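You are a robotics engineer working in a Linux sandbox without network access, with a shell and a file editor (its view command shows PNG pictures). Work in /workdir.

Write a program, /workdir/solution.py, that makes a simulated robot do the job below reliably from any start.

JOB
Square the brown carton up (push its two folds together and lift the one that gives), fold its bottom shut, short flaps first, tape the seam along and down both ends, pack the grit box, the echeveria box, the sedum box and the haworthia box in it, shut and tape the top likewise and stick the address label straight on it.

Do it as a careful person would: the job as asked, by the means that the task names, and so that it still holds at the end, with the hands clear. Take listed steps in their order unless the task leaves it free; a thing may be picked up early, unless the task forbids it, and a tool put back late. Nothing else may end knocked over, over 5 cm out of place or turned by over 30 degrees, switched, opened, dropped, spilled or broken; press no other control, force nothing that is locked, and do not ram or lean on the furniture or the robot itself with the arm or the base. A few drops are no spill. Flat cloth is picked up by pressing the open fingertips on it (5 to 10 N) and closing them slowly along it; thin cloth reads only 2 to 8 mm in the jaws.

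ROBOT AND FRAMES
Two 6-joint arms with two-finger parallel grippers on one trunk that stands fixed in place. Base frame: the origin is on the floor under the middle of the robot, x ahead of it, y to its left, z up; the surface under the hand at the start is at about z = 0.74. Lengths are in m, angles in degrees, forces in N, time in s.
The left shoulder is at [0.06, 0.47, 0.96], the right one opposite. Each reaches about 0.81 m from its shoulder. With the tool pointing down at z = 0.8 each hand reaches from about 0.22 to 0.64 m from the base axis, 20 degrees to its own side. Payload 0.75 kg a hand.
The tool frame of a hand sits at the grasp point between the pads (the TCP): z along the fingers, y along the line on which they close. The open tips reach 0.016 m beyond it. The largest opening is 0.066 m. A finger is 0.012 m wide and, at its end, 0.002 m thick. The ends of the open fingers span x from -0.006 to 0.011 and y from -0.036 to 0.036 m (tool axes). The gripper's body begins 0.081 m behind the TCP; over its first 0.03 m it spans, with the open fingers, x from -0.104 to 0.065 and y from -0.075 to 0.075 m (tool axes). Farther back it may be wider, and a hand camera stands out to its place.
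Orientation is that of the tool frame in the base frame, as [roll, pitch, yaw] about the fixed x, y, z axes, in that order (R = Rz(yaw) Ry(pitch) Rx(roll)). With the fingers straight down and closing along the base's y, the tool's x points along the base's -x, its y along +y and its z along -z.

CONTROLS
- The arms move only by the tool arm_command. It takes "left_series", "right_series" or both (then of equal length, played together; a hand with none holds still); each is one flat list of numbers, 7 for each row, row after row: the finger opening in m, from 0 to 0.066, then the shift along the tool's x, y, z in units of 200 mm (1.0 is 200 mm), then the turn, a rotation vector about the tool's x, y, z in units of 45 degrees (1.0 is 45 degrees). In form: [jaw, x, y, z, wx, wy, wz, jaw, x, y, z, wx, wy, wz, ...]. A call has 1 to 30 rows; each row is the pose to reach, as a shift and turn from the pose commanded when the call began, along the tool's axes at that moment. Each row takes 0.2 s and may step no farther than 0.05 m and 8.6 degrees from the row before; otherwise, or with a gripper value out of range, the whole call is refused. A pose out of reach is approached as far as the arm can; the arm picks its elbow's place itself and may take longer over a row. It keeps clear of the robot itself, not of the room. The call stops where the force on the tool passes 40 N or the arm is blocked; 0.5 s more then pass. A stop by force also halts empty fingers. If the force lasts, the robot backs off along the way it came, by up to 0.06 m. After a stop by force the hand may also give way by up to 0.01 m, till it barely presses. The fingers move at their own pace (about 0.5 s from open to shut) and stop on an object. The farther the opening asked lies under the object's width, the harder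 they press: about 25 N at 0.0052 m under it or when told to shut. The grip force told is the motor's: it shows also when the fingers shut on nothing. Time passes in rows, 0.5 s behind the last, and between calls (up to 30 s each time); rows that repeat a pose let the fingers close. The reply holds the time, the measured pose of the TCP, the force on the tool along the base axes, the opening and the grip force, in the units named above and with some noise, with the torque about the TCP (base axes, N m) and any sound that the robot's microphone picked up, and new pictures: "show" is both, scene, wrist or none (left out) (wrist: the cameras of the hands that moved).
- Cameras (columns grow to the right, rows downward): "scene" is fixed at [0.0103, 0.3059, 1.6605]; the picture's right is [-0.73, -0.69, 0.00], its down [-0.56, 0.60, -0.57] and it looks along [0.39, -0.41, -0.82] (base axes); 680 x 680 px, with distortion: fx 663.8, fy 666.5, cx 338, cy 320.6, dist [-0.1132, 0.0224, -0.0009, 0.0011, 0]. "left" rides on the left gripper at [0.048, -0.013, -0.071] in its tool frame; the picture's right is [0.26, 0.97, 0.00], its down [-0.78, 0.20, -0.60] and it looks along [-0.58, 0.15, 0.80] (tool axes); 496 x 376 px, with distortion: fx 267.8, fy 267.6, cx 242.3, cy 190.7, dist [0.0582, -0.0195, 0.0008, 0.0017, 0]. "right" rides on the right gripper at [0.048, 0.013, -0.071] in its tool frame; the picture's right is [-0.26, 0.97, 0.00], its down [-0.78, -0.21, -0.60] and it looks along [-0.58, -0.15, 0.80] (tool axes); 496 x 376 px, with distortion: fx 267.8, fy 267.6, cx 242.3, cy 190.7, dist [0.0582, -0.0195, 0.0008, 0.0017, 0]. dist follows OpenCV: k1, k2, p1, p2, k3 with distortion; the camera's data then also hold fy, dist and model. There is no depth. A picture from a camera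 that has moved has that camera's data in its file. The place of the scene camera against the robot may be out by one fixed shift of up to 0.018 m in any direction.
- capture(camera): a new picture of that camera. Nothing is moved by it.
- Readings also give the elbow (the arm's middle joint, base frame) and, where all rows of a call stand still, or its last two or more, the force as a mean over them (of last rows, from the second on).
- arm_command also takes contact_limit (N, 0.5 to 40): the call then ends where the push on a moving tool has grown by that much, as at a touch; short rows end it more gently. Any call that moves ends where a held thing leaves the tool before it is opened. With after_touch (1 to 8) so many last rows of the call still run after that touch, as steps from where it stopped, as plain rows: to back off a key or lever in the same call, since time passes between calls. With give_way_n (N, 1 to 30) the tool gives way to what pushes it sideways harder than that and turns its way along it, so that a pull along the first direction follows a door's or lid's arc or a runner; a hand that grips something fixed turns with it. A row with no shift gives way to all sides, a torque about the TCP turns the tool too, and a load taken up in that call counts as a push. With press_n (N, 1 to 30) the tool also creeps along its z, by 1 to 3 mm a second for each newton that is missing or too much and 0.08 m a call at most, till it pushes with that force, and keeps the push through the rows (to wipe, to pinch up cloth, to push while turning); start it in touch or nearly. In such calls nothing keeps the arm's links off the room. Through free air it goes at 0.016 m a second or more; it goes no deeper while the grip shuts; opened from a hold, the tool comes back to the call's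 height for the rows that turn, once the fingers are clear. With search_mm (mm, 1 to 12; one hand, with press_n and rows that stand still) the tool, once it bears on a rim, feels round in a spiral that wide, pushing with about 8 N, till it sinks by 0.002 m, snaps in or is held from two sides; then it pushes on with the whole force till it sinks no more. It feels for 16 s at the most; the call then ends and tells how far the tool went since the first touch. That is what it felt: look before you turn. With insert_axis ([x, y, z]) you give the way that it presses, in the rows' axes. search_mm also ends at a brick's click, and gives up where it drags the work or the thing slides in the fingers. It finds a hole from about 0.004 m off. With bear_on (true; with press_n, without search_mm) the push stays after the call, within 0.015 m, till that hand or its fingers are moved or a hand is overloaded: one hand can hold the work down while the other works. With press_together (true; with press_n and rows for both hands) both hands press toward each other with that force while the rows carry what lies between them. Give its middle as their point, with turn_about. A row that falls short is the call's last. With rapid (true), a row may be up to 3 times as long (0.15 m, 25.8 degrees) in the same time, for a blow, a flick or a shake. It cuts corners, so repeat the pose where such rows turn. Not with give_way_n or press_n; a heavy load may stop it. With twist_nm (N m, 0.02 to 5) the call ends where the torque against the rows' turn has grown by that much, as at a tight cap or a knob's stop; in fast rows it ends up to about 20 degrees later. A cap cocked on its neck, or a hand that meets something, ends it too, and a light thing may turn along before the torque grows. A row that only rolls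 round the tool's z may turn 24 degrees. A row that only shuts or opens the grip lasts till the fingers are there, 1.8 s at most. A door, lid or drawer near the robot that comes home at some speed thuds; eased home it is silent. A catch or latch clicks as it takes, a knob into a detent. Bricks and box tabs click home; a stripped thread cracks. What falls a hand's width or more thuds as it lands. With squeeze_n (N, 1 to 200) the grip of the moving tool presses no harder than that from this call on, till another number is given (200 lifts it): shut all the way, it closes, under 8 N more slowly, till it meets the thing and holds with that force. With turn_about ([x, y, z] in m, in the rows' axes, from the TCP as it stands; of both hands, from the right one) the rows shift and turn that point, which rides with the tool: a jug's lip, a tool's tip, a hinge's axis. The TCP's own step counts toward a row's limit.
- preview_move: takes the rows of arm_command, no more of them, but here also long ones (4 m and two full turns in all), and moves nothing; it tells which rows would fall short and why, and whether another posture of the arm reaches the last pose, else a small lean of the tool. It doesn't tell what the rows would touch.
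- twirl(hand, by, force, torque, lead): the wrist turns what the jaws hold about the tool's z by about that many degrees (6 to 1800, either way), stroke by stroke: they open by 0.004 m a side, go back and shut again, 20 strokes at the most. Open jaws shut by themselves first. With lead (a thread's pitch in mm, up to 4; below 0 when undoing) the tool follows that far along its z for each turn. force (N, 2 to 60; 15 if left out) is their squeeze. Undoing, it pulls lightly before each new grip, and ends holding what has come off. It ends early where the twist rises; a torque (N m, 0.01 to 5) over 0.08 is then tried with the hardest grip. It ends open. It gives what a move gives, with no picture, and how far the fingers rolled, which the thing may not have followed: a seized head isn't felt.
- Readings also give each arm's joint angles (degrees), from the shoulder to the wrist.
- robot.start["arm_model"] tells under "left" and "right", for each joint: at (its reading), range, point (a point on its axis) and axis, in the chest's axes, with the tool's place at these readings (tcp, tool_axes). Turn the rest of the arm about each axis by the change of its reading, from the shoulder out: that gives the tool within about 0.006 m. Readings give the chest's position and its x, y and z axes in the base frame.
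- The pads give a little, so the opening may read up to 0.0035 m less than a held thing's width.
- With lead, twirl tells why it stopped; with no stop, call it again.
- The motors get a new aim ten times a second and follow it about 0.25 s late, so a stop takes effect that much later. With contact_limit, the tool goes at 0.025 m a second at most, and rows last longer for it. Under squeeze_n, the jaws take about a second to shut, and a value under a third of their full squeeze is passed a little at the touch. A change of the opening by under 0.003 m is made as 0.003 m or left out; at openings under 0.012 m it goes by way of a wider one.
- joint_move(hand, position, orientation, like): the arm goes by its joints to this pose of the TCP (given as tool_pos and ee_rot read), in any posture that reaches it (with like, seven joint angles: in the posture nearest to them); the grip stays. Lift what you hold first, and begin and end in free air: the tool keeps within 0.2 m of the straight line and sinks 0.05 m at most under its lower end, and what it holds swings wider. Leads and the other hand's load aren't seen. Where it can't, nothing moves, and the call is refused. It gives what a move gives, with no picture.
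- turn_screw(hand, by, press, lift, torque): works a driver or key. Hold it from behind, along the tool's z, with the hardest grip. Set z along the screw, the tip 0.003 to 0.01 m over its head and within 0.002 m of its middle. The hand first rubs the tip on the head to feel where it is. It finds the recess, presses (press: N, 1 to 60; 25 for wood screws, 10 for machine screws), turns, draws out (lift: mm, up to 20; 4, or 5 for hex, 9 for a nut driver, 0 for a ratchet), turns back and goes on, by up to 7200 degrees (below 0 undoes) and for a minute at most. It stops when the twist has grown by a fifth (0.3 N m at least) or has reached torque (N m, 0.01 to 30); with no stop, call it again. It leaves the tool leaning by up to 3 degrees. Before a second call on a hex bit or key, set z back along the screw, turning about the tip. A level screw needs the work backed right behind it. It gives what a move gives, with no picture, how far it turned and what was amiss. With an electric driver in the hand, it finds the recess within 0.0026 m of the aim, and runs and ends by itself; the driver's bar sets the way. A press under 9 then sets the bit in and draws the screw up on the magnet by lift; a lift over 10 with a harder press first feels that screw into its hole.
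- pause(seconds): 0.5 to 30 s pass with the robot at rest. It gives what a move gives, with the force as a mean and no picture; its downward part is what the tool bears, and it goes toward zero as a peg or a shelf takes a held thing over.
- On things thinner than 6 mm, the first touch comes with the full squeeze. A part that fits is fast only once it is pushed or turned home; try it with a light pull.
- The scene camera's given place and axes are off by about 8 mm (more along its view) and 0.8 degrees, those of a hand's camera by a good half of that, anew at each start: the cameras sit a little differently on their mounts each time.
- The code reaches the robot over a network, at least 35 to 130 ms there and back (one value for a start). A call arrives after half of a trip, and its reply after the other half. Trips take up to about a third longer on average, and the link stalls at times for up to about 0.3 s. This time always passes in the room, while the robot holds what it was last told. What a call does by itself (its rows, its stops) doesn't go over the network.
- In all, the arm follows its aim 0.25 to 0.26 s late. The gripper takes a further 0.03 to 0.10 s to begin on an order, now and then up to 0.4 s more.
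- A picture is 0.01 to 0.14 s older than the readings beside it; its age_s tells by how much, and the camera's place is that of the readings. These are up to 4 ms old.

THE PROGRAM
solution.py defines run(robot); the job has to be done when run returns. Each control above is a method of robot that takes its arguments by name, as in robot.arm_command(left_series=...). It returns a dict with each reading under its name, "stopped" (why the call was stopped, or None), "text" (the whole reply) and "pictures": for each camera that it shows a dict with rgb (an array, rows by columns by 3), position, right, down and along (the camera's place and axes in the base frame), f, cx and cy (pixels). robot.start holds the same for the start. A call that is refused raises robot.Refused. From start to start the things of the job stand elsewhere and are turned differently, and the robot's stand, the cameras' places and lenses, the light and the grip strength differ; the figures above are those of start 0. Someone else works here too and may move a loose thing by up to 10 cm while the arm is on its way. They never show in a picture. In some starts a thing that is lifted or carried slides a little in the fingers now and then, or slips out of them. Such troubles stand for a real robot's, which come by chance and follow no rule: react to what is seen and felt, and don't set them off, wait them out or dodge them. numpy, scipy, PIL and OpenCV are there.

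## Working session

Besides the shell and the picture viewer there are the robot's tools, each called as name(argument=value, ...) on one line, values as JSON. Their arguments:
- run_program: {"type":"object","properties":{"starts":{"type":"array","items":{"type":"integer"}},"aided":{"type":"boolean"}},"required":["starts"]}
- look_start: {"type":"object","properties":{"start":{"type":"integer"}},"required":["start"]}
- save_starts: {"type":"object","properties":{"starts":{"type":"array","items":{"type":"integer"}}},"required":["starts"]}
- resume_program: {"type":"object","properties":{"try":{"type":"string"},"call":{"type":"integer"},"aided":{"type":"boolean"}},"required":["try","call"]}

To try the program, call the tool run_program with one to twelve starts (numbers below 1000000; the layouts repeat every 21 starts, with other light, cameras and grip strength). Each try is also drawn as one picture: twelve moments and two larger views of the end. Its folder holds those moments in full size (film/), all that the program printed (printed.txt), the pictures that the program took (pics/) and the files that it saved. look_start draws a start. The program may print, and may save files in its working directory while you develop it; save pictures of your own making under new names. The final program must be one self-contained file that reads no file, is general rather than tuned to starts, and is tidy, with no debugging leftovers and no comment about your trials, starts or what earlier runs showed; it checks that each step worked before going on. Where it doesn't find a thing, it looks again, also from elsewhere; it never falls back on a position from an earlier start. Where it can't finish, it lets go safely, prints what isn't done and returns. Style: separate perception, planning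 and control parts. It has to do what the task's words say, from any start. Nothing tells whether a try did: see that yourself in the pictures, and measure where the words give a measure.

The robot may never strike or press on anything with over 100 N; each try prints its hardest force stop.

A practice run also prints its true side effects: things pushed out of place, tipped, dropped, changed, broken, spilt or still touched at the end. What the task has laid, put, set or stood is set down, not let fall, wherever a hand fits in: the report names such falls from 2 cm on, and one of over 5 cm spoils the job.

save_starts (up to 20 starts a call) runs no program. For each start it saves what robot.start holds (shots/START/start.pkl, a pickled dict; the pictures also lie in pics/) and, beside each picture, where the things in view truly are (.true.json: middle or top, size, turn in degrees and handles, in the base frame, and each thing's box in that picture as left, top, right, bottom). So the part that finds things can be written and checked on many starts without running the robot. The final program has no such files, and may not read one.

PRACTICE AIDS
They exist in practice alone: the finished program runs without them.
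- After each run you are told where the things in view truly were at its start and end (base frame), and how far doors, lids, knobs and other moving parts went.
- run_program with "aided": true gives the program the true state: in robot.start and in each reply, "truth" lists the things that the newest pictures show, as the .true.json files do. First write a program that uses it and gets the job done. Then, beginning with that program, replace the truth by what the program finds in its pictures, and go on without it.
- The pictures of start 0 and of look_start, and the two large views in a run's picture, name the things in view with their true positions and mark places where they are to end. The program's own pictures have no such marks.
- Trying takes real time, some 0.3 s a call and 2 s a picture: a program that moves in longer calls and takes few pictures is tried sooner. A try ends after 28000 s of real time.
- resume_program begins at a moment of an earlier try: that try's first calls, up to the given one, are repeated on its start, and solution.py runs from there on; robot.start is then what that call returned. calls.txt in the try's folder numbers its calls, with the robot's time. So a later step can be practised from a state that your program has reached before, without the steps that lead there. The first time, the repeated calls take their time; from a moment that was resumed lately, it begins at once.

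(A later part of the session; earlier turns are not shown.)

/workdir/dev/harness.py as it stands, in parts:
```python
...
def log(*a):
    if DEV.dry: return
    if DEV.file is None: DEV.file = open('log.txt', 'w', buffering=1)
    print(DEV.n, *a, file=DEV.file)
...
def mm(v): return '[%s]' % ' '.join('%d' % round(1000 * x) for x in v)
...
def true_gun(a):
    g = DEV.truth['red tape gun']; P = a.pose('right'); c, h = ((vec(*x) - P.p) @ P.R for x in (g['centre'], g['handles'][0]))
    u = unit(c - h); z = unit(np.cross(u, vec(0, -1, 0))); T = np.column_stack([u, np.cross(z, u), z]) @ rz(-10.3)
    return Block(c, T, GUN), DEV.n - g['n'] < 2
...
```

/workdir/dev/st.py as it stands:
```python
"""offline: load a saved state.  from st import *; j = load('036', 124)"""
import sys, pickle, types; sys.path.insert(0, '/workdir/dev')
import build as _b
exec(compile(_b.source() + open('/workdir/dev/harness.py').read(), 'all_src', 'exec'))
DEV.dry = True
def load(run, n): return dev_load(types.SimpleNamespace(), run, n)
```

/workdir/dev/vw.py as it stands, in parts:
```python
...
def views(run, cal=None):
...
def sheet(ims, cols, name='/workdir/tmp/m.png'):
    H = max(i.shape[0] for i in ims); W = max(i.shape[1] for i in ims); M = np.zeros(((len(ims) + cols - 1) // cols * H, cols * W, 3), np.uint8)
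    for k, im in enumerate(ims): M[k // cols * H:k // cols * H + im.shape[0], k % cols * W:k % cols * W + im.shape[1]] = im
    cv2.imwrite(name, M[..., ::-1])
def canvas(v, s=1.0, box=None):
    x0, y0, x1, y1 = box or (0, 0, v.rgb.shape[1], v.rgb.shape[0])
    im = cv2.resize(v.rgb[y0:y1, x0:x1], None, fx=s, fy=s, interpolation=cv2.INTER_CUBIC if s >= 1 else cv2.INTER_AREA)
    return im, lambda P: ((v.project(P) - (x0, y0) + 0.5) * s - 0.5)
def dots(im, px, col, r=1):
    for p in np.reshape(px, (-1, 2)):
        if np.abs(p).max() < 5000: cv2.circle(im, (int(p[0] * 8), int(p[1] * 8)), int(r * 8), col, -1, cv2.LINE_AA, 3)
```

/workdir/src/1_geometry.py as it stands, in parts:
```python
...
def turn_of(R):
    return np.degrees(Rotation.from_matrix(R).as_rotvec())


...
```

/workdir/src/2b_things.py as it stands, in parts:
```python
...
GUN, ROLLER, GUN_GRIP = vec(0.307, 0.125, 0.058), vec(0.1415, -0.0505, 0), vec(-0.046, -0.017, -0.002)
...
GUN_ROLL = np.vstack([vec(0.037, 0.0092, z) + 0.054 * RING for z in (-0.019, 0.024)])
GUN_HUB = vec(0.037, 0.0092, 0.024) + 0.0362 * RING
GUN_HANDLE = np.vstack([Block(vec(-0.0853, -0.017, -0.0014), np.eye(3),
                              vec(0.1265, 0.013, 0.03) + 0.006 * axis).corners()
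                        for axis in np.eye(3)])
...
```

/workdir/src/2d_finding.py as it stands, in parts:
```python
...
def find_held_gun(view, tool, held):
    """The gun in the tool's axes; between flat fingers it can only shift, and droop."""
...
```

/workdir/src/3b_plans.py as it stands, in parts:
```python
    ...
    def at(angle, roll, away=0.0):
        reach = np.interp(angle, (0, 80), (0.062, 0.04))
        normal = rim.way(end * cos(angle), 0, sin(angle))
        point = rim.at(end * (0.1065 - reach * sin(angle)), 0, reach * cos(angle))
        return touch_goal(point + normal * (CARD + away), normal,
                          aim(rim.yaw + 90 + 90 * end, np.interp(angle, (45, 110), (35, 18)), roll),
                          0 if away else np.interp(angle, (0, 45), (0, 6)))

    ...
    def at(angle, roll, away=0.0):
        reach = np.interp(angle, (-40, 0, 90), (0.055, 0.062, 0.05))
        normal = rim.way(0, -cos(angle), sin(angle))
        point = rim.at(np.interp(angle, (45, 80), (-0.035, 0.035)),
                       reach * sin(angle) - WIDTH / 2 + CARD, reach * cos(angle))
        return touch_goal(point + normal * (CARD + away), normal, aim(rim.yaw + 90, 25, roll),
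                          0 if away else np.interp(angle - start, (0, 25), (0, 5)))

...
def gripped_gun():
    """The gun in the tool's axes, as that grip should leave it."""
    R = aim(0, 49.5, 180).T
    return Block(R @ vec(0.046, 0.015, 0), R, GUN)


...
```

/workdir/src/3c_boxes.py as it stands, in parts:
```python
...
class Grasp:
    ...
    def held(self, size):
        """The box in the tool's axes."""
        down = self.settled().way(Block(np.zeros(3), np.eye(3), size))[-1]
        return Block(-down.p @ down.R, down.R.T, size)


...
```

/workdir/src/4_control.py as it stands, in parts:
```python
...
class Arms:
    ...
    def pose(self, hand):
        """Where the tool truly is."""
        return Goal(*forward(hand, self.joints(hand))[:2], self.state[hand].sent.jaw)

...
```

resume_program(try="061_start10", call=353, aided=true)

```text
start 10: the program ran to its end; ended at 569 s after 67 calls; force stops 0; side effects: none; picture: runs/062_start10/film.png
truly, at the start (base frame, m): brown carton middle [0.44, -0.105, 0.742], turned -76.0 degrees; grit box middle [0.581, 0.243, 0.756], turned -111.0 degrees; brown carton inside top [0.399, -0.115, 0.818], turned -76.0 degrees; echeveria box middle [0.383, 0.095, 0.76], turned -169.0 degrees; sedum box middle [0.444, 0.252, 0.76], turned 82.0 degrees; haworthia box middle [0.525, 0.133, 0.76], turned 48.0 degrees; address label middle [0.667, 0.105, 0.815], turned -87.0 degrees; brown carton left bottom flap middle [0.352, -0.091, 0.748], turned to 0.0 degrees (shut 90.0, open 0.0); brown carton front bottom flap middle [0.356, -0.126, 0.742], turned to 0.0 degrees (shut 90.0, open 0.0); brown carton left wall middle [0.432, -0.071, 0.748], turned to 2.0 degrees (shut 90.0, open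 0.0); brown carton left top flap middle [0.512, -0.051, 0.748], turned to 0.0 degrees (shut 90.0, open 0.0); brown carton back bottom flap middle [0.392, -0.271, 0.751], turned to 0.0 degrees (shut 90.0, open 0.0); brown carton front top flap middle [0.524, -0.084, 0.742], turned to 0.0 degrees (shut 90.0, open 0.0); brown carton back wall middle [0.476, -0.25, 0.751], turned to 178.0 degrees (shut 90.0, open 0.0); brown carton right bottom flap middle [0.405, -0.304, 0.744], turned to -0.0 degrees (shut 90.0, open 0.0); brown carton right wall middle [0.485, -0.285, 0.744], turned to 2.0 degrees (shut 90.0, open 0.0)
truly, at the end (base frame, m): brown carton middle [0.428, -0.2, 0.864], turned -12.0 degrees; grit box middle [0.581, 0.243, 0.756], turned -111.0 degrees; echeveria box middle [0.379, 0.141, 0.76], turned -180.0 degrees; sedum box middle [0.444, 0.252, 0.76], turned 82.0 degrees; haworthia box middle [0.344, 0.259, 0.76], turned 60.0 degrees; address label middle [0.667, 0.105, 0.815], turned -87.0 degrees; brown carton left wall middle [0.334, -0.102, 0.864], turned to 89.8 degrees (shut 90.0, open 0.0); brown carton left bottom flap middle [0.371, -0.11, 0.91], turned to 87.3 degrees (shut 90.0, open 0.0); brown carton left top flap middle [0.334, -0.102, 0.781], turned to 0.0 degrees (shut 90.0, open 0.0); brown carton back bottom flap middle [0.453, -0.08, 0.935], turned to 53.0 degrees (shut 90.0, open 0.0); brown carton front bottom flap middle [0.434, -0.171, 0.935], turned to 52.8 degrees (shut 90.0, open 0.0); brown carton back wall middle [0.459, -0.05, 0.864], turned to 90.2 degrees (shut 90.0, open 0.0); brown carton back top flap middle [0.459, -0.05, 0.778], turned to -0.1 degrees (shut 90.0, open 0.0); brown carton front top flap middle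 [0.428, -0.197, 0.778], turned to 4.6 degrees (shut 90.0, open 0.0); brown carton right bottom flap middle [0.516, -0.14, 0.91], turned to 87.3 degrees (shut 90.0, open 0.0); brown carton right top flap middle [0.553, -0.148, 0.781], turned to -0.6 degrees (shut 90.0, open 0.0)
truly, parts that move: brown carton left bottom flap turns from 90 (shut) to 0 (open) degrees: 0 at the start, 0 to 133.5 on the way, 87.3 at the end; brown carton front bottom flap turns from 90 (shut) to 0 (open) degrees: 0 at the start, -0.9 to 90.3 on the way, 52.8 at the end; brown carton left wall turns from 90 (shut) to 0 (open) degrees: 2 at the start, 2 to 135 on the way, 89.8 at the end; brown carton left top flap turns from 90 (shut) to 0 (open) degrees: 0 at the start, 0 to 0 on the way, 0 at the end; brown carton back bottom flap turns from 90 (shut) to 0 (open) degrees: 0 at the start, -1.6 to 90.3 on the way, 53 at the end; brown carton front top flap turns from 90 (shut) to 0 (open) degrees: 0 at the start, 0 to 12.3 on the way, 4.6 at the end; brown carton back wall turns from 90 (shut) to 0 (open) degrees: 178 at the start, 45 to 178 on the way, 90.2 at the end; brown carton right bottom flap turns from 90 (shut) to 0 (open) degrees: -0 at the start, -0 to 131.5 on the way, 87.3 at the end
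FAILED in turn_over Failure('the right arm cannot follow its way from [ 0.59 -0.17  0.9 ]')
end at call 420 real 190 s
```

```bash
cd /workdir && cat > lg <<'E'
#!/bin/sh
# lg RUN [from] [to] : compact log
awk -v a=${2:-0} -v b=${3:-99999} '($1+0>=a && $1+0<=b) || !/^[0-9]/' /workdir/runs/$1*/log.txt | grep -v "^  \|^Trace" | sed -E 's/ Z\[-?0\.0 -?0\.0 -?1\.0\]//; s/ [0-9.]+s$//; s/(b|f|l|r)(b|t)f=/\1/g; s/ +/ /g; s/fold_//; s/_flaps//' | cut -c1-170
E
chmod +x lg; ./lg 062 | head -150
```

```text
353 resumed (np.float64(0.19999999999998863), '061_start10/', 353)
353 == tape t=444
358 find_carton [413 -165] -46.9 skew 0 flaps [90 90 90 90] sure 1.02 | [408 -162 864] -47 b90 f90 l90 lw=92 r90
364 see gun refit approach 1 [597 -530] -1.5 sure 1.86 err [0 -4] -0
366 take_gun R e[-1 0 1] F[-3 1 3] w45 | [408 -162 864] -47 b90 f90 l90 lw=92 r90
368 take_gun R e[-1 -1 1] F[-5 1 1] w22 | [408 -162 864] -47 b90 f90 l90 lw=92 r90
370 take_gun R e[-2 -1 -5] F[3 -1 -9] w22 | [408 -162 864] -47 b90 f90 l90 lw=92 r90
372 MOVED brown carton [0.354, -0.217, 0.864] -47.0 -> [0.332, -0.22, 0.862] -51.0 tilt 89 since 371 hand 0.13
373 take_gun R e[-1 -1 0] F[0 -1 -7] w22 | [390 -170 863] -51 b90 f90 l90 lw=92 r90
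375 find_held_gun roller [137 34 134] was [122 36 143] sure 2.01 true [125 30 149] True
378 roll R e[0 1 3] F[-9 2 -5] w22 | [390 -169 863] -51 b90 f90 l90 lw=92 r90
382 roll R e[-2 3 4] F[0 2 2] w22 | [390 -168 863] -52 b90 f90 l90 lw=92 r90
384 tape L e[0 0 1] F[2 -1 19] w0 | [396 -163 864] -52 b90 f53 l90 lw=92 r90
386 ODD arm_command {'heard': 'rip'}
387 roll R e[10 -4 -1] F[-5 7 -2] w25 | [398 -163 864] -52 b90 f52 l90 lw=92 r90
388 MOVED brown carton [0.339, -0.213, 0.864] -52.0 -> [0.358, -0.23, 0.864] -47.0 tilt 90 since 387 hand 0.17
389 roll R e[0 1 0] F[-4 12 -3] w25 | [412 -175 864] -47 b90 f57 l90 lw=92 r90
390 ODD arm_command {'heard': 'snap'}
392 roll R e[-1 -2 1] F[-7 0 -8] w22 | [412 -175 864] -47 b90 f53 l90 lw=92 r90
394 tape L e[0 1 -5] F[0 1 -4] w0 | [403 -183 864] -47 b53 f53 l89 lw=92 r89
396 find_held_gun roller [142 31 152] was [137 34 134] sure 1.36 true [131 40 149] True
397 MOVED brown carton [0.35, -0.238, 0.864] -47.0 -> [0.444, -0.2, 0.864] -17.0 tilt 90 since 396 hand 0.20
400 put_gun_back R e[1 1 4] F[-4 1 2] w22 | [466 -129 864] -17 b57 f53 l87 lw=90 r88
402 put_gun_back R e[2 0 5] F[-3 0 1] w22 | [466 -129 864] -17 b57 f53 l87 lw=90 r88
404 let_go R e[3 0 6] F[0 0 0] w45 | [466 -130 864] -16 b57 f53 l87 lw=90 r88
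406 let_go R e[-2 0 -3] F[2 0 -3] w45 | [466 -130 864] -16 b56 f53 l87 lw=90 r88
407 MOVED brown carton [0.444, -0.203, 0.864] -16.0 -> [0.428, -0.2, 0.864] -12.0 tilt 90 since 406 hand 0.16
416 find_carton [448 -125] -13.3 skew -2 flaps [90. 52. 90. 50.] sure 1.23 | [444 -125 864] -12 b53 f53 l87 lw=90 r87
416 == turn_over t=562
420 Traceback (most recent call last):
<run_path>.Failure: the right arm cannot follow its way from [ 0.59 -0.17 0.9 ]
```

```bash
cd /workdir && grep -n "def find_held_gun" -A32 src/2d_finding.py; grep -n "def gun_" -A22 src/2d_finding.py | head -60; cat > tmp/t.py <<'E'
from vw import *
V=[v for v in views('062_start10') if v.meta['tag']=='see_held_gun']
ims=[]
for v in V:
    j=load('062_start10/',v.meta['n']); a=j.arms; P=a.pose('right'); held,s=find_held_gun(v,P,j.held_gun); tg,_=true_gun(a)
    im,pr=canvas(v,1.3)
    for b,c in ((held,(0,255,0)),(tg,(0,0,255))):
        for pts in (GUN_ROLL,GUN_HUB,GUN_HANDLE,ROLLER[None]): dots(im,pr(P.p+(b.centre+pts@b.R.T)@P.R.T),c,1.5)
    ims.append(im); print(turn_of(gripped_gun().R.T@held.R),turn_of(gripped_gun().R.T@tg.R),mm(held.at(*GUN_GRIP)),mm(tg.at(*GUN_GRIP)))
sheet(ims,2)
E
./py tmp/t.py
```

```text
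129:def find_held_gun(view, tool, held):
130-    """The gun in the tool's axes; between flat fingers it can only shift, and droop."""
131-    def model(values):
132-        R = held.R @ ry(values[3])
133-        centre = held.at(*GUN_GRIP) + R @ (values[:3] - GUN_GRIP)
134-        return Block(tool.p + tool.R @ centre, tool.R @ R, GUN)
135-
136-    gun, sureness = fit_gun([view], model, np.zeros(4), (0.004, 0.002, 0.003, 3))
137-    return Block((gun.centre - tool.p) @ tool.R, tool.R.T @ gun.R, GUN), sureness
138-
139-
140-class Scene:
141-    """What is known of the table and of the things on it."""
142-    GRIDS = {"flat": (0.015, 180, 7.5), "gun": (0.012, 360, 7.5), "label": (0.008, 360, 10)}
143-
144-    def __init__(self):
145-        self.table = None
146-        self.things = {}
147-        self.carton = None
148-
149-    def blocks(self, *without):
150-        blocks = [block for name, block in self.things.items() if name not in without]
151-        if "label" in self.things and "feeder" not in without:
152-            blocks.append(feeder_of(self.things["label"]))
153-        if self.carton and "carton" not in without:
154-            blocks += self.carton.plates()
155-        return blocks
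156-
157-    def search(self, name, views, poses):
158-        if name == "flat":
159-            return find_flat(views, poses)
160-        if name == "gun":
161-            return find_gun(views, poses)
[ 0.     -3.5625 -0.    ] [0.0327 1.8474 2.0303] [4 1 1] [6 3 3]
[ 0.    -4.125 -0.   ] [-0.0075  0.8293 -1.0403] [10 -2 19] [10 3 7]
```

View /workdir/tmp/m.png

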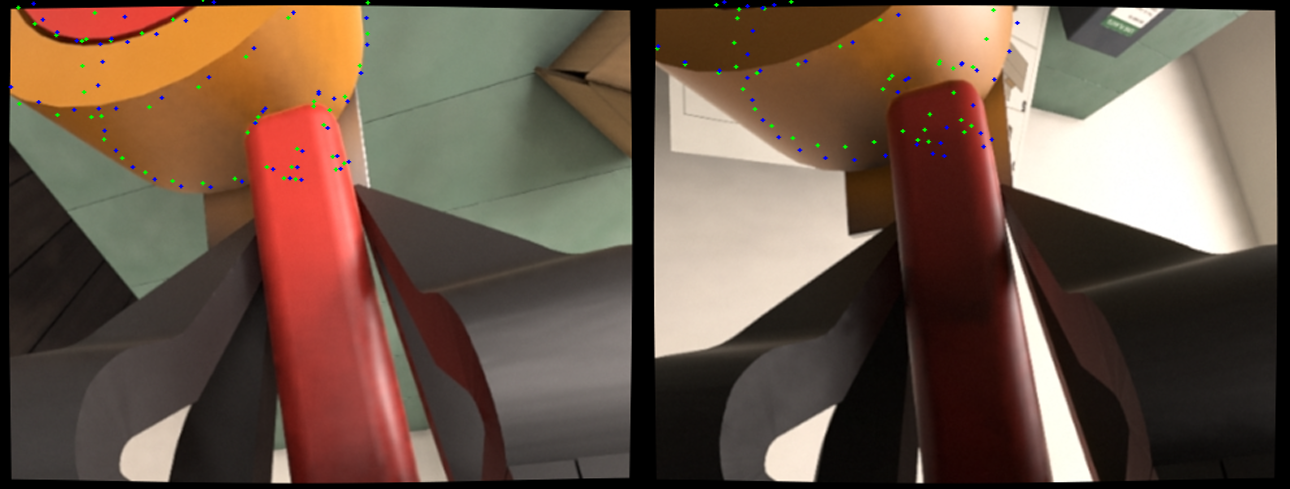

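```bash
cd /workdir; ls; wc -l src/*.py dev/*.py
```

```text
dev
go
lg
old
pics
py
runs
shots
solution.py
src
start0
tmp
    25 src/0_head.py
   194 src/1_geometry.py
   213 src/2a_camera.py
    83 src/2b_things.py
   137 src/2c_matching.py
   203 src/2d_finding.py
   205 src/3a_body.py
   398 src/3b_plans.py
   102 src/3c_boxes.py
   247 src/4_control.py
   459 src/5_job.py
    76 dev/ba.py
    37 dev/base0.py
     6 dev/build.py
    26 dev/cam.py
    33 dev/chk.py
    33 dev/collect.py
    12 dev/crop.py
    26 dev/data.py
    44 dev/dry.py
     4 dev/dry_more.py
    49 dev/fitmodel.py
   137 dev/harness.py
     3 dev/hdr.py
    80 dev/kin.py
     9 dev/lay.py
     4 dev/lib.py
    15 dev/mont.py
    80 dev/mot.py
    95 dev/old_ops.py
    36 dev/ops.py
    27 dev/plan_view.py
     6 dev/st.py
    26 dev/vw.py
  3130 total
```

```bash
cd /workdir; cat src/0_head.py src/1_geometry.py src/2a_camera.py src/2b_things.py
```

```text
"""Erect a flat carton, tape its bottom, pack four boxes, tape its top and label it.

Lengths are in m, angles in degrees, forces in N; places are in the base frame.
The file has five parts: geometry, perception, planning, control and the job.
"""
import copy
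import itertools
import math
from dataclasses import dataclass, field, replace
from functools import cached_property, lru_cache

import cv2
import numpy as np
from scipy.spatial.distance import cdist
from scipy.spatial.transform import Rotation

HANDS = ("left", "right")
OTHER = {"left": "right", "right": "left"}
TABLE = 0.74
OPEN = 0.066
TIP = 0.016


class Failure(Exception):
    """A step that could not be done."""
# ----------------------------------------------------------------------------
# Geometry and arm kinematics
# ----------------------------------------------------------------------------

def vec(*values):
    return np.array(values, float)


UP = vec(0, 0, 1)


def norm(v):
    return float(np.linalg.norm(v))


def unit(v):
    v = np.asarray(v, float)
    return v / np.linalg.norm(v, axis=-1, keepdims=True)


def sin(a):
    return math.sin(math.radians(a))


def cos(a):
    return math.cos(math.radians(a))


def wrap(a, period=360):
    return (a + period / 2) % period - period / 2


def heading(v):
    return math.degrees(math.atan2(v[1], v[0]))


def grid_points(*axes):
    return np.array(list(itertools.product(*axes)), float)


def rx(a):
    return np.array([[1, 0, 0], [0, cos(a), -sin(a)], [0, sin(a), cos(a)]])


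def ry(a):
    return np.array([[cos(a), 0, sin(a)], [0, 1, 0], [-sin(a), 0, cos(a)]])


def rz(a):
    return np.array([[cos(a), -sin(a), 0], [sin(a), cos(a), 0], [0, 0, 1]])


def turn_of(R):
    return np.degrees(Rotation.from_matrix(R).as_rotvec())


def turned(v):
    return Rotation.from_rotvec(np.radians(v)).as_matrix()


def aim(yaw, lean, roll=0):
    """Tool pointing down, its tip leaned toward the azimuth `yaw`, rolled about itself."""
    return rz(yaw) @ ry(180 - lean) @ rz(roll)


def frame(z, y):
    """Axes with the given z, and y as near to the given y as can be."""
    z = unit(z)
    y = unit(y - z * np.dot(y, z))
    return np.column_stack([np.cross(y, z), y, z])


SIDE = {"left": -1, "right": 1}
SHOULDER = {"left": vec(0.06, 0.47, 0.96), "right": vec(0.06, -0.47, 0.96)}
UPPER_ARM, FOREARM, HAND, ARM_BEND = 0.30594, 0.3, 0.2, 11.31
JOINT_LOW = vec(-175, -104, 16, -175, -105, -175)
JOINT_HIGH = vec(175, 70, 178, 175, 126, 175)


def forward(hand, q):
    """TCP, tool axes, elbow and wrist for the six joint angles."""
    side = SIDE[hand]
    base = rz(side * q[0])
    elbow = SHOULDER[hand] + base @ ry(q[1] + ARM_BEND)[:, 2] * UPPER_ARM
    fore = base @ ry(q[1] + q[2])
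    wrist = elbow + fore[:, 2] * FOREARM
    R = fore @ rz(side * q[3]) @ ry(q[4]) @ rz(side * q[5])
    return wrist + R[:, 2] * HAND, R, elbow, wrist


def joint_axes(hand, q):
    """Direction of each joint's axis and a point on it."""
    side = SIDE[hand]
    _, R, elbow, wrist = forward(hand, q)
    base = rz(side * q[0])
    fore = base @ ry(q[1] + q[2])
    axes = [side * UP, base[:, 1], base[:, 1], side * fore[:, 2],
            (fore @ rz(side * q[3]))[:, 1], side * R[:, 2]]
    return np.array(axes), np.array([SHOULDER[hand]] * 2 + [elbow] + [wrist] * 3)


def inverse(hand, p, R, flipped=False):
    """Joint angles for a tool pose with either bend of the wrist; None if out of reach."""
    side = SIDE[hand]
    w = p - R[:, 2] * HAND - SHOULDER[hand]
    c = (w @ w - UPPER_ARM ** 2 - FOREARM ** 2) / (2 * UPPER_ARM * FOREARM)
    if c > 1:
        return None
    bend = math.acos(max(c, -1))
    lift = (math.atan2(math.hypot(w[0], w[1]), w[2])
            - math.atan2(FOREARM * math.sin(bend), UPPER_ARM + FOREARM * math.cos(bend)))
    yaw, q2, q3 = heading(w), math.degrees(lift) - ARM_BEND, math.degrees(bend) + ARM_BEND
    M = (rz(yaw) @ ry(q2 + q3)).T @ R
    q4, q6 = heading(M[:, 2]), heading((-M[2, 0], M[2, 1]))
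    q5 = math.degrees(math.acos(min(1, max(-1, M[2, 2]))))
    if flipped:
        q4, q5, q6 = wrap(q4 + 180), -q5, wrap(q6 + 180)
    return vec(side * yaw, q2, q3, side * q4, q5, side * q6)


def inverse_near(hand, p, R, near):
    """The joint angles that continue from `near` without a jump."""
    q = inverse(hand, p, R)
    if q is None:
        return None
    other = q * vec(1, 1, 1, 1, -1, 1) + vec(0, 0, 0, 180, 0, 180)
    return min((near + wrap(k - near) for k in (q, other)), key=lambda k: np.abs(k - near).sum())


def joint_margin(q):
    return -math.inf if q is None else float(min((q - JOINT_LOW).min(), (JOINT_HIGH - q).min()))


@dataclass
class Block:
    """A box in space: its middle, its axes and its three edge lengths."""
    centre: np.ndarray
    R: np.ndarray
    size: np.ndarray

    @property
    def yaw(self):
        return heading(self.R[:, 0])

    def at(self, *local):
        return self.centre + self.R @ vec(*local)

    def way(self, *local):
        return self.R @ vec(*local)

    def corners(self):
        signs = np.array(list(itertools.product((-0.5, 0.5), repeat=3)))
        return self.centre + (signs * self.size) @ self.R.T

    def lattice(self, spacing=0.03):
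        """Points that fill the box, no farther apart than this."""
        steps = [np.linspace(-s / 2, s / 2, 1 + math.ceil(s / spacing)) for s in self.size]
        return self.centre + grid_points(*steps) @ self.R.T

    def distance(self, points):
        """Signed distance of each point from the box."""
        d = np.abs((points - self.centre) @ self.R) - self.size / 2
        return np.linalg.norm(np.maximum(d, 0), axis=-1) + np.minimum(d.max(-1), 0)


@dataclass
class Goal:
    """A pose of the TCP, the opening of the fingers, and the force and torque to exert there."""
    p: np.ndarray
    R: np.ndarray
    jaw: float = None
    push: np.ndarray = field(default_factory=lambda: np.zeros(3))
    twist: np.ndarray = field(default_factory=lambda: np.zeros(3))

    def shifted(self, shift, **changes):
        """The goal moved into free air, where it pushes on nothing."""
        return replace(Goal(self.p + shift, self.R, self.jaw), **changes)

    @property
    def tip(self):
        return self.p + self.R[:, 2] * TIP


def tip_goal(tip, R, jaw=None, push=(0, 0, 0)):
    """The goal that puts the middle between the fingertips at `tip`."""
    return Goal(tip - R[:, 2] * TIP, R, jaw, vec(*push))


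def touch_goal(point, normal, R, force=0.0, jaw=0.0):
    """The goal where the fingertips bear on a face at `point`, against its normal."""
    across = R.T @ normal
    corner = vec(0.0025 - 0.006 * np.clip(4 * across[0], -1, 1),
                 0 if jaw else -0.002 * np.clip(4 * across[1], -1, 1), TIP)
    return Goal(point - R @ corner, R, jaw, -force * normal)
# ----------------------------------------------------------------------------
# Perception: cameras and self-calibration
# ----------------------------------------------------------------------------

TABLE_COLOUR = vec(-0.09, -0.2)


class View:
    """One undistorted picture; `p` and `R` hold its calibrated place, `free` its usable pixels."""

    def __init__(self, name, picture, joints=None):
        self.name, self.joints = name, joints
        u, _, vt = np.linalg.svd(np.array([picture[k] for k in ("right", "down", "along")], float))
        self.told = np.array(picture["position"], float), u @ vt
        self.p, self.R = self.told
        self.K = np.array([[picture["f"], 0, picture["cx"]],
                           [0, picture.get("fy", picture["f"]), picture["cy"]], [0, 0, 1.0]])
        rgb, lens = np.asarray(picture["rgb"]), np.array(picture.get("dist", [0] * 5), float)
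        self.rgb = cv2.undistort(rgb, self.K, lens)
        filled = cv2.undistort(np.full(rgb.shape[:2], 255, np.uint8), self.K, lens)
        self.free = cv2.erode(filled, np.ones((5, 5)), borderValue=0) == 255
        self.maps = {}

    def project(self, points):
        image = (points - self.p) @ (self.K @ self.R).T
        return np.clip(image[..., :2] / np.maximum(image[..., 2:], 1e-4), -3e4, 3e4)

    def bearings(self, pixels):
        """Unit rays in the camera's axes."""
        return unit(np.c_[pixels, np.ones(len(pixels))] @ np.linalg.inv(self.K).T)

    def sample(self, image, points):
        """The image's values where the points show; NaN where they are hidden or outside."""
        pixels = self.project(points).astype(np.float32).reshape(-1, 2)
        rows = np.resize(pixels, (len(pixels) // 4096 + 1, min(len(pixels), 4096), 2))
        values = cv2.remap(image, rows, None, cv2.INTER_LINEAR, borderValue=(math.nan,) * 4)
        return values.reshape(-1, *image.shape[2:])[:len(pixels)].reshape(
            points.shape[:-1] + image.shape[2:])

    def without(self, hidden):
        """A copy in which these pixels count as hidden."""
        view = copy.copy(self)
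        view.free, view.maps = self.free & ~hidden, {}
        view.colours = np.where(view.free[..., None], self.colours, np.float32("nan"))
        return view

    @cached_property
    def colours(self):
        """The logarithms of red to green, of blue to green, and of the brightness.
        The colour cast is taken out by means of the table."""
        red, green, blue = cv2.split(cv2.log(cv2.GaussianBlur(np.float32(self.rgb), (0, 0), 0.8) + 12))
        colours = cv2.merge([red - green, blue - green, (red + green + blue) / 3])
        colours[~self.free] = math.nan
        cast = (colours[::3, ::3, :2] - TABLE_COLOUR).reshape(-1, 2)
        cast = cast[(np.abs(cast) < (0.075, 0.11)).all(1)]
        if len(cast) > 500:
            colours[..., :2] -= np.median(cast, 0)
        return colours


class Calibration:
    """The offsets of the joint readings and of the cameras' mounts.

    They are found by a bundle adjustment over features that several pictures share.
    """
    SLOTS = {"left": slice(6, 12), "right": slice(18, 24), "scene": slice(24, 30)}
    JOINTS = {"left": slice(0, 6), "right": slice(12, 18)}
    SPREAD = np.r_[np.tile([1.0, 0.3, 0.3, 3, 3, 3, 0.004, 0.004, 0.004, 0.25, 0.25, 0.25], 2),
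                   [0.012] * 3, [0.8] * 3]

    def __init__(self):
        self.x = np.zeros(30)
        self.covariance = np.diag(self.SPREAD ** 2)
        self.landmarks = np.zeros((0, 3))

    def offsets(self, hand):
        return self.x[self.JOINTS[hand]]

    def place(self, view):
        """Give the view its true place; returns how that place varies with the unknowns."""
        p, R = view.told
        axes = np.eye(3)
        slope = np.zeros((6, 30))
        if view.name != "scene":
            q = view.joints + self.offsets(view.name)
            tcp_told, axes_told = forward(view.name, view.joints)[:2]
            tcp, axes = forward(view.name, q)[:2]
            change = axes @ axes_told.T
            p, R = tcp + change @ (p - tcp_told), R @ change.T
            directions, points = joint_axes(view.name, q)
            slope[:, self.JOINTS[view.name]] = np.radians(
                np.c_[np.cross(directions, p - points), directions].T)
        mount = self.x[self.SLOTS[view.name]]
        view.p, view.R = p + axes @ mount[:3], R @ turned(axes @ mount[3:]).T
        slope[:, self.SLOTS[view.name]] = np.kron(np.diag([1, math.radians(1)]), axes)
        return slope

    def tool_spread(self, hand, q):
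        """Standard error of the TCP's place at these joint angles."""
        directions, points = joint_axes(hand, q)
        slope = np.radians(np.cross(directions, forward(hand, q)[0] - points)).T
        block = self.covariance[self.JOINTS[hand], self.JOINTS[hand]]
        return math.sqrt(np.trace(slope @ block @ slope.T))

    def solve(self, views):
        marks = [find_features(view) for view in views]
        pairs = {(a, b): match_features(marks[a][1], marks[b][1])
                 for a in range(len(views)) for b in range(a)}
        for tolerance in (0.06, 0.01, 0.003):
            for view in views:
                self.place(view)
            tracks = link_features(views, marks, pairs, tolerance)
            if len(tracks) < 30:
                return
            self.adjust(views, marks, tracks, coarse=tolerance > 0.005)

    def adjust(self, views, marks, tracks, coarse):
        seen_by = np.array([v for track in tracks for v, _ in track])
        point_of = np.array([k for k, track in enumerate(tracks) for _ in track])
        bearings = np.array([marks[v][0][i] for track in tracks for v, i in track])
        across = unit(np.cross(bearings, [0, 1, 0]))
        focal = np.array([views[v].K[0, 0] for v in seen_by])
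        gauge = np.stack([across, np.cross(bearings, across)], 1) * focal[:, None, None]

        def per_point(values):
            total = np.zeros((len(tracks),) + values.shape[1:])
            np.add.at(total, point_of, values)
            return total

        points = None
        for step in range(14):
            slopes = np.array([self.place(view) for view in views])[seen_by]
            origins = np.array([view.p for view in views])[seen_by]
            planes = gauge @ np.array([view.R for view in views])[seen_by]
            if points is None:
                normal = planes.transpose(0, 2, 1) @ planes
                points = np.linalg.solve(per_point(normal) + np.eye(3),
                                         per_point(normal @ origins[..., None]))[..., 0]
            rays = points[point_of] - origins
            depth = np.linalg.norm(rays, axis=1)[:, None, None]
            rays = unit(rays)[:, None, :]
            error = (planes * rays).sum(2, keepdims=True)
            miss = np.linalg.norm(error[..., 0], axis=1)
            weight = 1 / (1 + (miss / max(0.8, 30 * coarse * 0.6 ** step)) ** 2)[:, None, None]
            by_point = (planes - error * rays) / depth
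            by_unknown = np.concatenate([-by_point, np.cross(planes, rays)], 2) @ slopes
            wp, wu = ((j * weight).transpose(0, 2, 1) for j in (by_point, by_unknown))
            soft = np.linalg.inv(per_point(wp @ by_point) + 100 * np.eye(3))
            link, pull = per_point(wu @ by_point), per_point(wp @ error)
            self.covariance = np.linalg.inv(
                (wu @ by_unknown).sum(0) - (link @ soft @ link.transpose(0, 2, 1)).sum(0)
                + np.diag(self.SPREAD ** -2))
            change = -self.covariance @ (((wu @ error).sum(0) - (link @ soft @ pull).sum(0))[:, 0]
                                         + self.x / self.SPREAD ** 2)
            self.x = self.x + change
            points = points - (soft @ (pull + link.transpose(0, 2, 1) @ change[:, None]))[..., 0]
        sure = (per_point(1.0 * (miss < 1)) >= 3) & (np.trace(soft, axis1=1, axis2=2) < 0.004 ** 2)
        self.landmarks = points[sure]
        for view in views:
            self.place(view)


def find_features(view):
    """Bearings and descriptors of the picture's SIFT features."""
    sift = cv2.SIFT_create(contrastThreshold=0.015, enable_precise_upscale=True)
    keys, looks = sift.detectAndCompute(cv2.cvtColor(view.rgb, cv2.COLOR_RGB2GRAY),
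                                        view.free.astype(np.uint8))
    if len(keys) < 2:
        return np.zeros((0, 3)), np.zeros((0, 128))
    return (view.bearings(np.array([key.pt for key in keys])),
            np.sqrt(looks / (looks.sum(1, keepdims=True) + 1e-9)))


def match_features(a, b):
    if min(len(a), len(b)) < 2:
        return np.zeros(0, int), np.zeros(0, int)
    likeness = a @ b.T
    mine, best = np.arange(len(a)), likeness.argmax(1)
    apart = np.sqrt(np.maximum(2 - 2 * np.partition(likeness, -2, axis=1)[:, -2:], 0))
    good = (likeness.argmax(0)[best] == mine) & (apart[:, 1] < 0.8 * apart[:, 0])
    return mine[good], best[good]


def link_features(views, marks, pairs, tolerance):
    """Chain the matches whose rays meet in the room into tracks of (view, feature)."""
    parent = {}

    def root(key):
        while parent.setdefault(key, key) != key:
            key = parent[key]
        return key

    for (a, b), (i, j) in pairs.items():
        ray_a, ray_b = marks[a][0][i] @ views[a].R, marks[b][0][j] @ views[b].R
        base = views[b].p - views[a].p
        c = (ray_a * ray_b).sum(1)
        s = (ray_a @ base - c * (ray_b @ base)) / np.maximum(1 - c * c, 1e-9)
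        t = s * c - ray_b @ base
        gap = np.linalg.norm(ray_a * s[:, None] - base - ray_b * t[:, None], axis=1)
        good = (np.minimum(s, t) > 0.08) & (np.maximum(s, t) < 2) & (gap < tolerance * (s + t))
        i, j = i[good], j[good]
        if tolerance > 0.02 and len(i) >= 10:
            flat = [m[:, :2] / m[:, 2:] for m in (marks[a][0][i], marks[b][0][j])]
            fits = cv2.findEssentialMat(*flat, np.eye(3), cv2.RANSAC, 0.999, 0.004)[1]
            fits = np.zeros(len(i), bool) if fits is None else fits.ravel() > 0
            i, j = i[fits], j[fits]
        if len(i) >= (10 if tolerance > 0.02 else 4):
            for x, y in zip(i, j):
                parent[root((a, x))] = root((b, y))
    tracks = {}
    for key in list(parent):
        tracks.setdefault(root(key), []).append(key)
    return [t for t in tracks.values() if len({v for v, _ in t}) > 0.8 * len(t)]
# ----------------------------------------------------------------------------
# Perception: the things of the job
# ----------------------------------------------------------------------------

LENGTH, WIDTH, HEIGHT, FLAP, CARD = 0.22, 0.15, 0.096, 0.075, 0.0035
BOX_SIZES = {"grit": vec(0.075, 0.045, 0.032), "echeveria": vec(0.085, 0.05, 0.04),
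             "sedum": vec(0.085, 0.05, 0.04), "haworthia": vec(0.085, 0.05, 0.04)}
BOX_COLOURS = {"grit": "white", "echeveria": "green", "sedum": "yellow", "haworthia": "pink"}
FLAT = vec(LENGTH + WIDTH, HEIGHT + 2 * FLAP, 0.009)
FEEDER, LABEL = vec(0.12, 0.118, 0.075), vec(0.07, 0.1, 0)
GUN, ROLLER, GUN_GRIP = vec(0.307, 0.125, 0.058), vec(0.1415, -0.0505, 0), vec(-0.046, -0.017, -0.002)
RING = np.array([(cos(a), sin(a), 0) for a in range(0, 360, 12)])
GUN_ROLL = np.vstack([vec(0.037, 0.0092, z) + 0.054 * RING for z in (-0.019, 0.024)])
GUN_HUB = vec(0.037, 0.0092, 0.024) + 0.0362 * RING
GUN_HANDLE = np.vstack([Block(vec(-0.0853, -0.017, -0.0014), np.eye(3),
                              vec(0.1265, 0.013, 0.03) + 0.006 * axis).corners()
                        for axis in np.eye(3)])
RIGHT, FAR, LEFT, NEAR = range(4)


def standing_at(pose, size):
    """The block that stands on the table at a pose of x, y and yaw."""
    return Block(vec(pose[0], pose[1], TABLE + size[2] / 2), rz(pose[2]), size)


def pose_of(block):
    return vec(block.centre[0], block.centre[1], block.yaw)


def is_near(a, b, shift, turn):
    return norm(a[:2] - b[:2]) < shift and abs(wrap(a[2] - b[2])) < turn


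def feeder_of(label):
    return standing_at((*label.at(0, 0.0335, 0)[:2], label.yaw), FEEDER)


def gun_blocks(gun):
    """The gun's handle, nose and roll."""
    parts = [((-0.085, -0.017), 0, (0.137, 0.022)), ((0.09, -0.035), 0, (0.13, 0.055))]
    parts += [((0.037, 0.009), turn, (0.106, 0.03)) for turn in range(0, 180, 30)]
    return [Block(gun.at(*at, 0), gun.R @ rz(turn), vec(*size, GUN[2])) for at, turn, size in parts]


@dataclass(frozen=True)
class Carton:
    """The opened carton: "lying" with a mouth toward the robot, "bottom up" or "upright"."""
    stance: str
    pose: np.ndarray                    # x, y and yaw of its middle
    skew: float = 0.0                   # how far its end walls are from square
    flaps: tuple = (0, 0, 0, 0)         # how far each flap round the mouth leans in

    @property
    def depth(self):
        return HEIGHT + (0.004 if self.stance == "upright" else FLAP)

    @cached_property
    def rim(self):
        """The middle of the mouth, with x along the long walls and z out of the mouth."""
        x, y, yaw = self.pose
        if self.stance != "lying":
            return Block(vec(x, y, TABLE + self.depth), rz(yaw), np.zeros(3))
        R = rz(yaw) @ rx(90)
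        middle = vec(x, y, TABLE + 0.003 + WIDTH / 2 * cos(self.skew))
        return Block(middle + R[:, 2] * HEIGHT / 2, R, np.zeros(3))

    def with_flaps(self, angles):
        return replace(self, flaps=tuple(angles.get(side, self.flaps[side]) for side in range(4)))

    def plates(self):
        """The four walls, then the four flaps round the mouth."""
        walls, flaps = [], []
        for side, lean in enumerate(self.flaps):
            short = side in (RIGHT, LEFT)
            axes = self.rim.R @ rz(90 * side + self.skew * short)
            out = self.rim.R @ rz(90 * side + self.skew * (not short))[:, 0]
            hinge = self.rim.centre + out * (LENGTH if short else WIDTH) / 2
            span = WIDTH if short else LENGTH
            walls.append(Block(hinge - axes[:, 2] * self.depth / 2, axes,
                               vec(CARD, span + CARD, self.depth)))
            axes = axes @ ry(-lean)
            flaps.append(Block(hinge + axes[:, 2] * FLAP / 2, axes, vec(CARD, span - CARD, FLAP)))
        return walls + flaps
```

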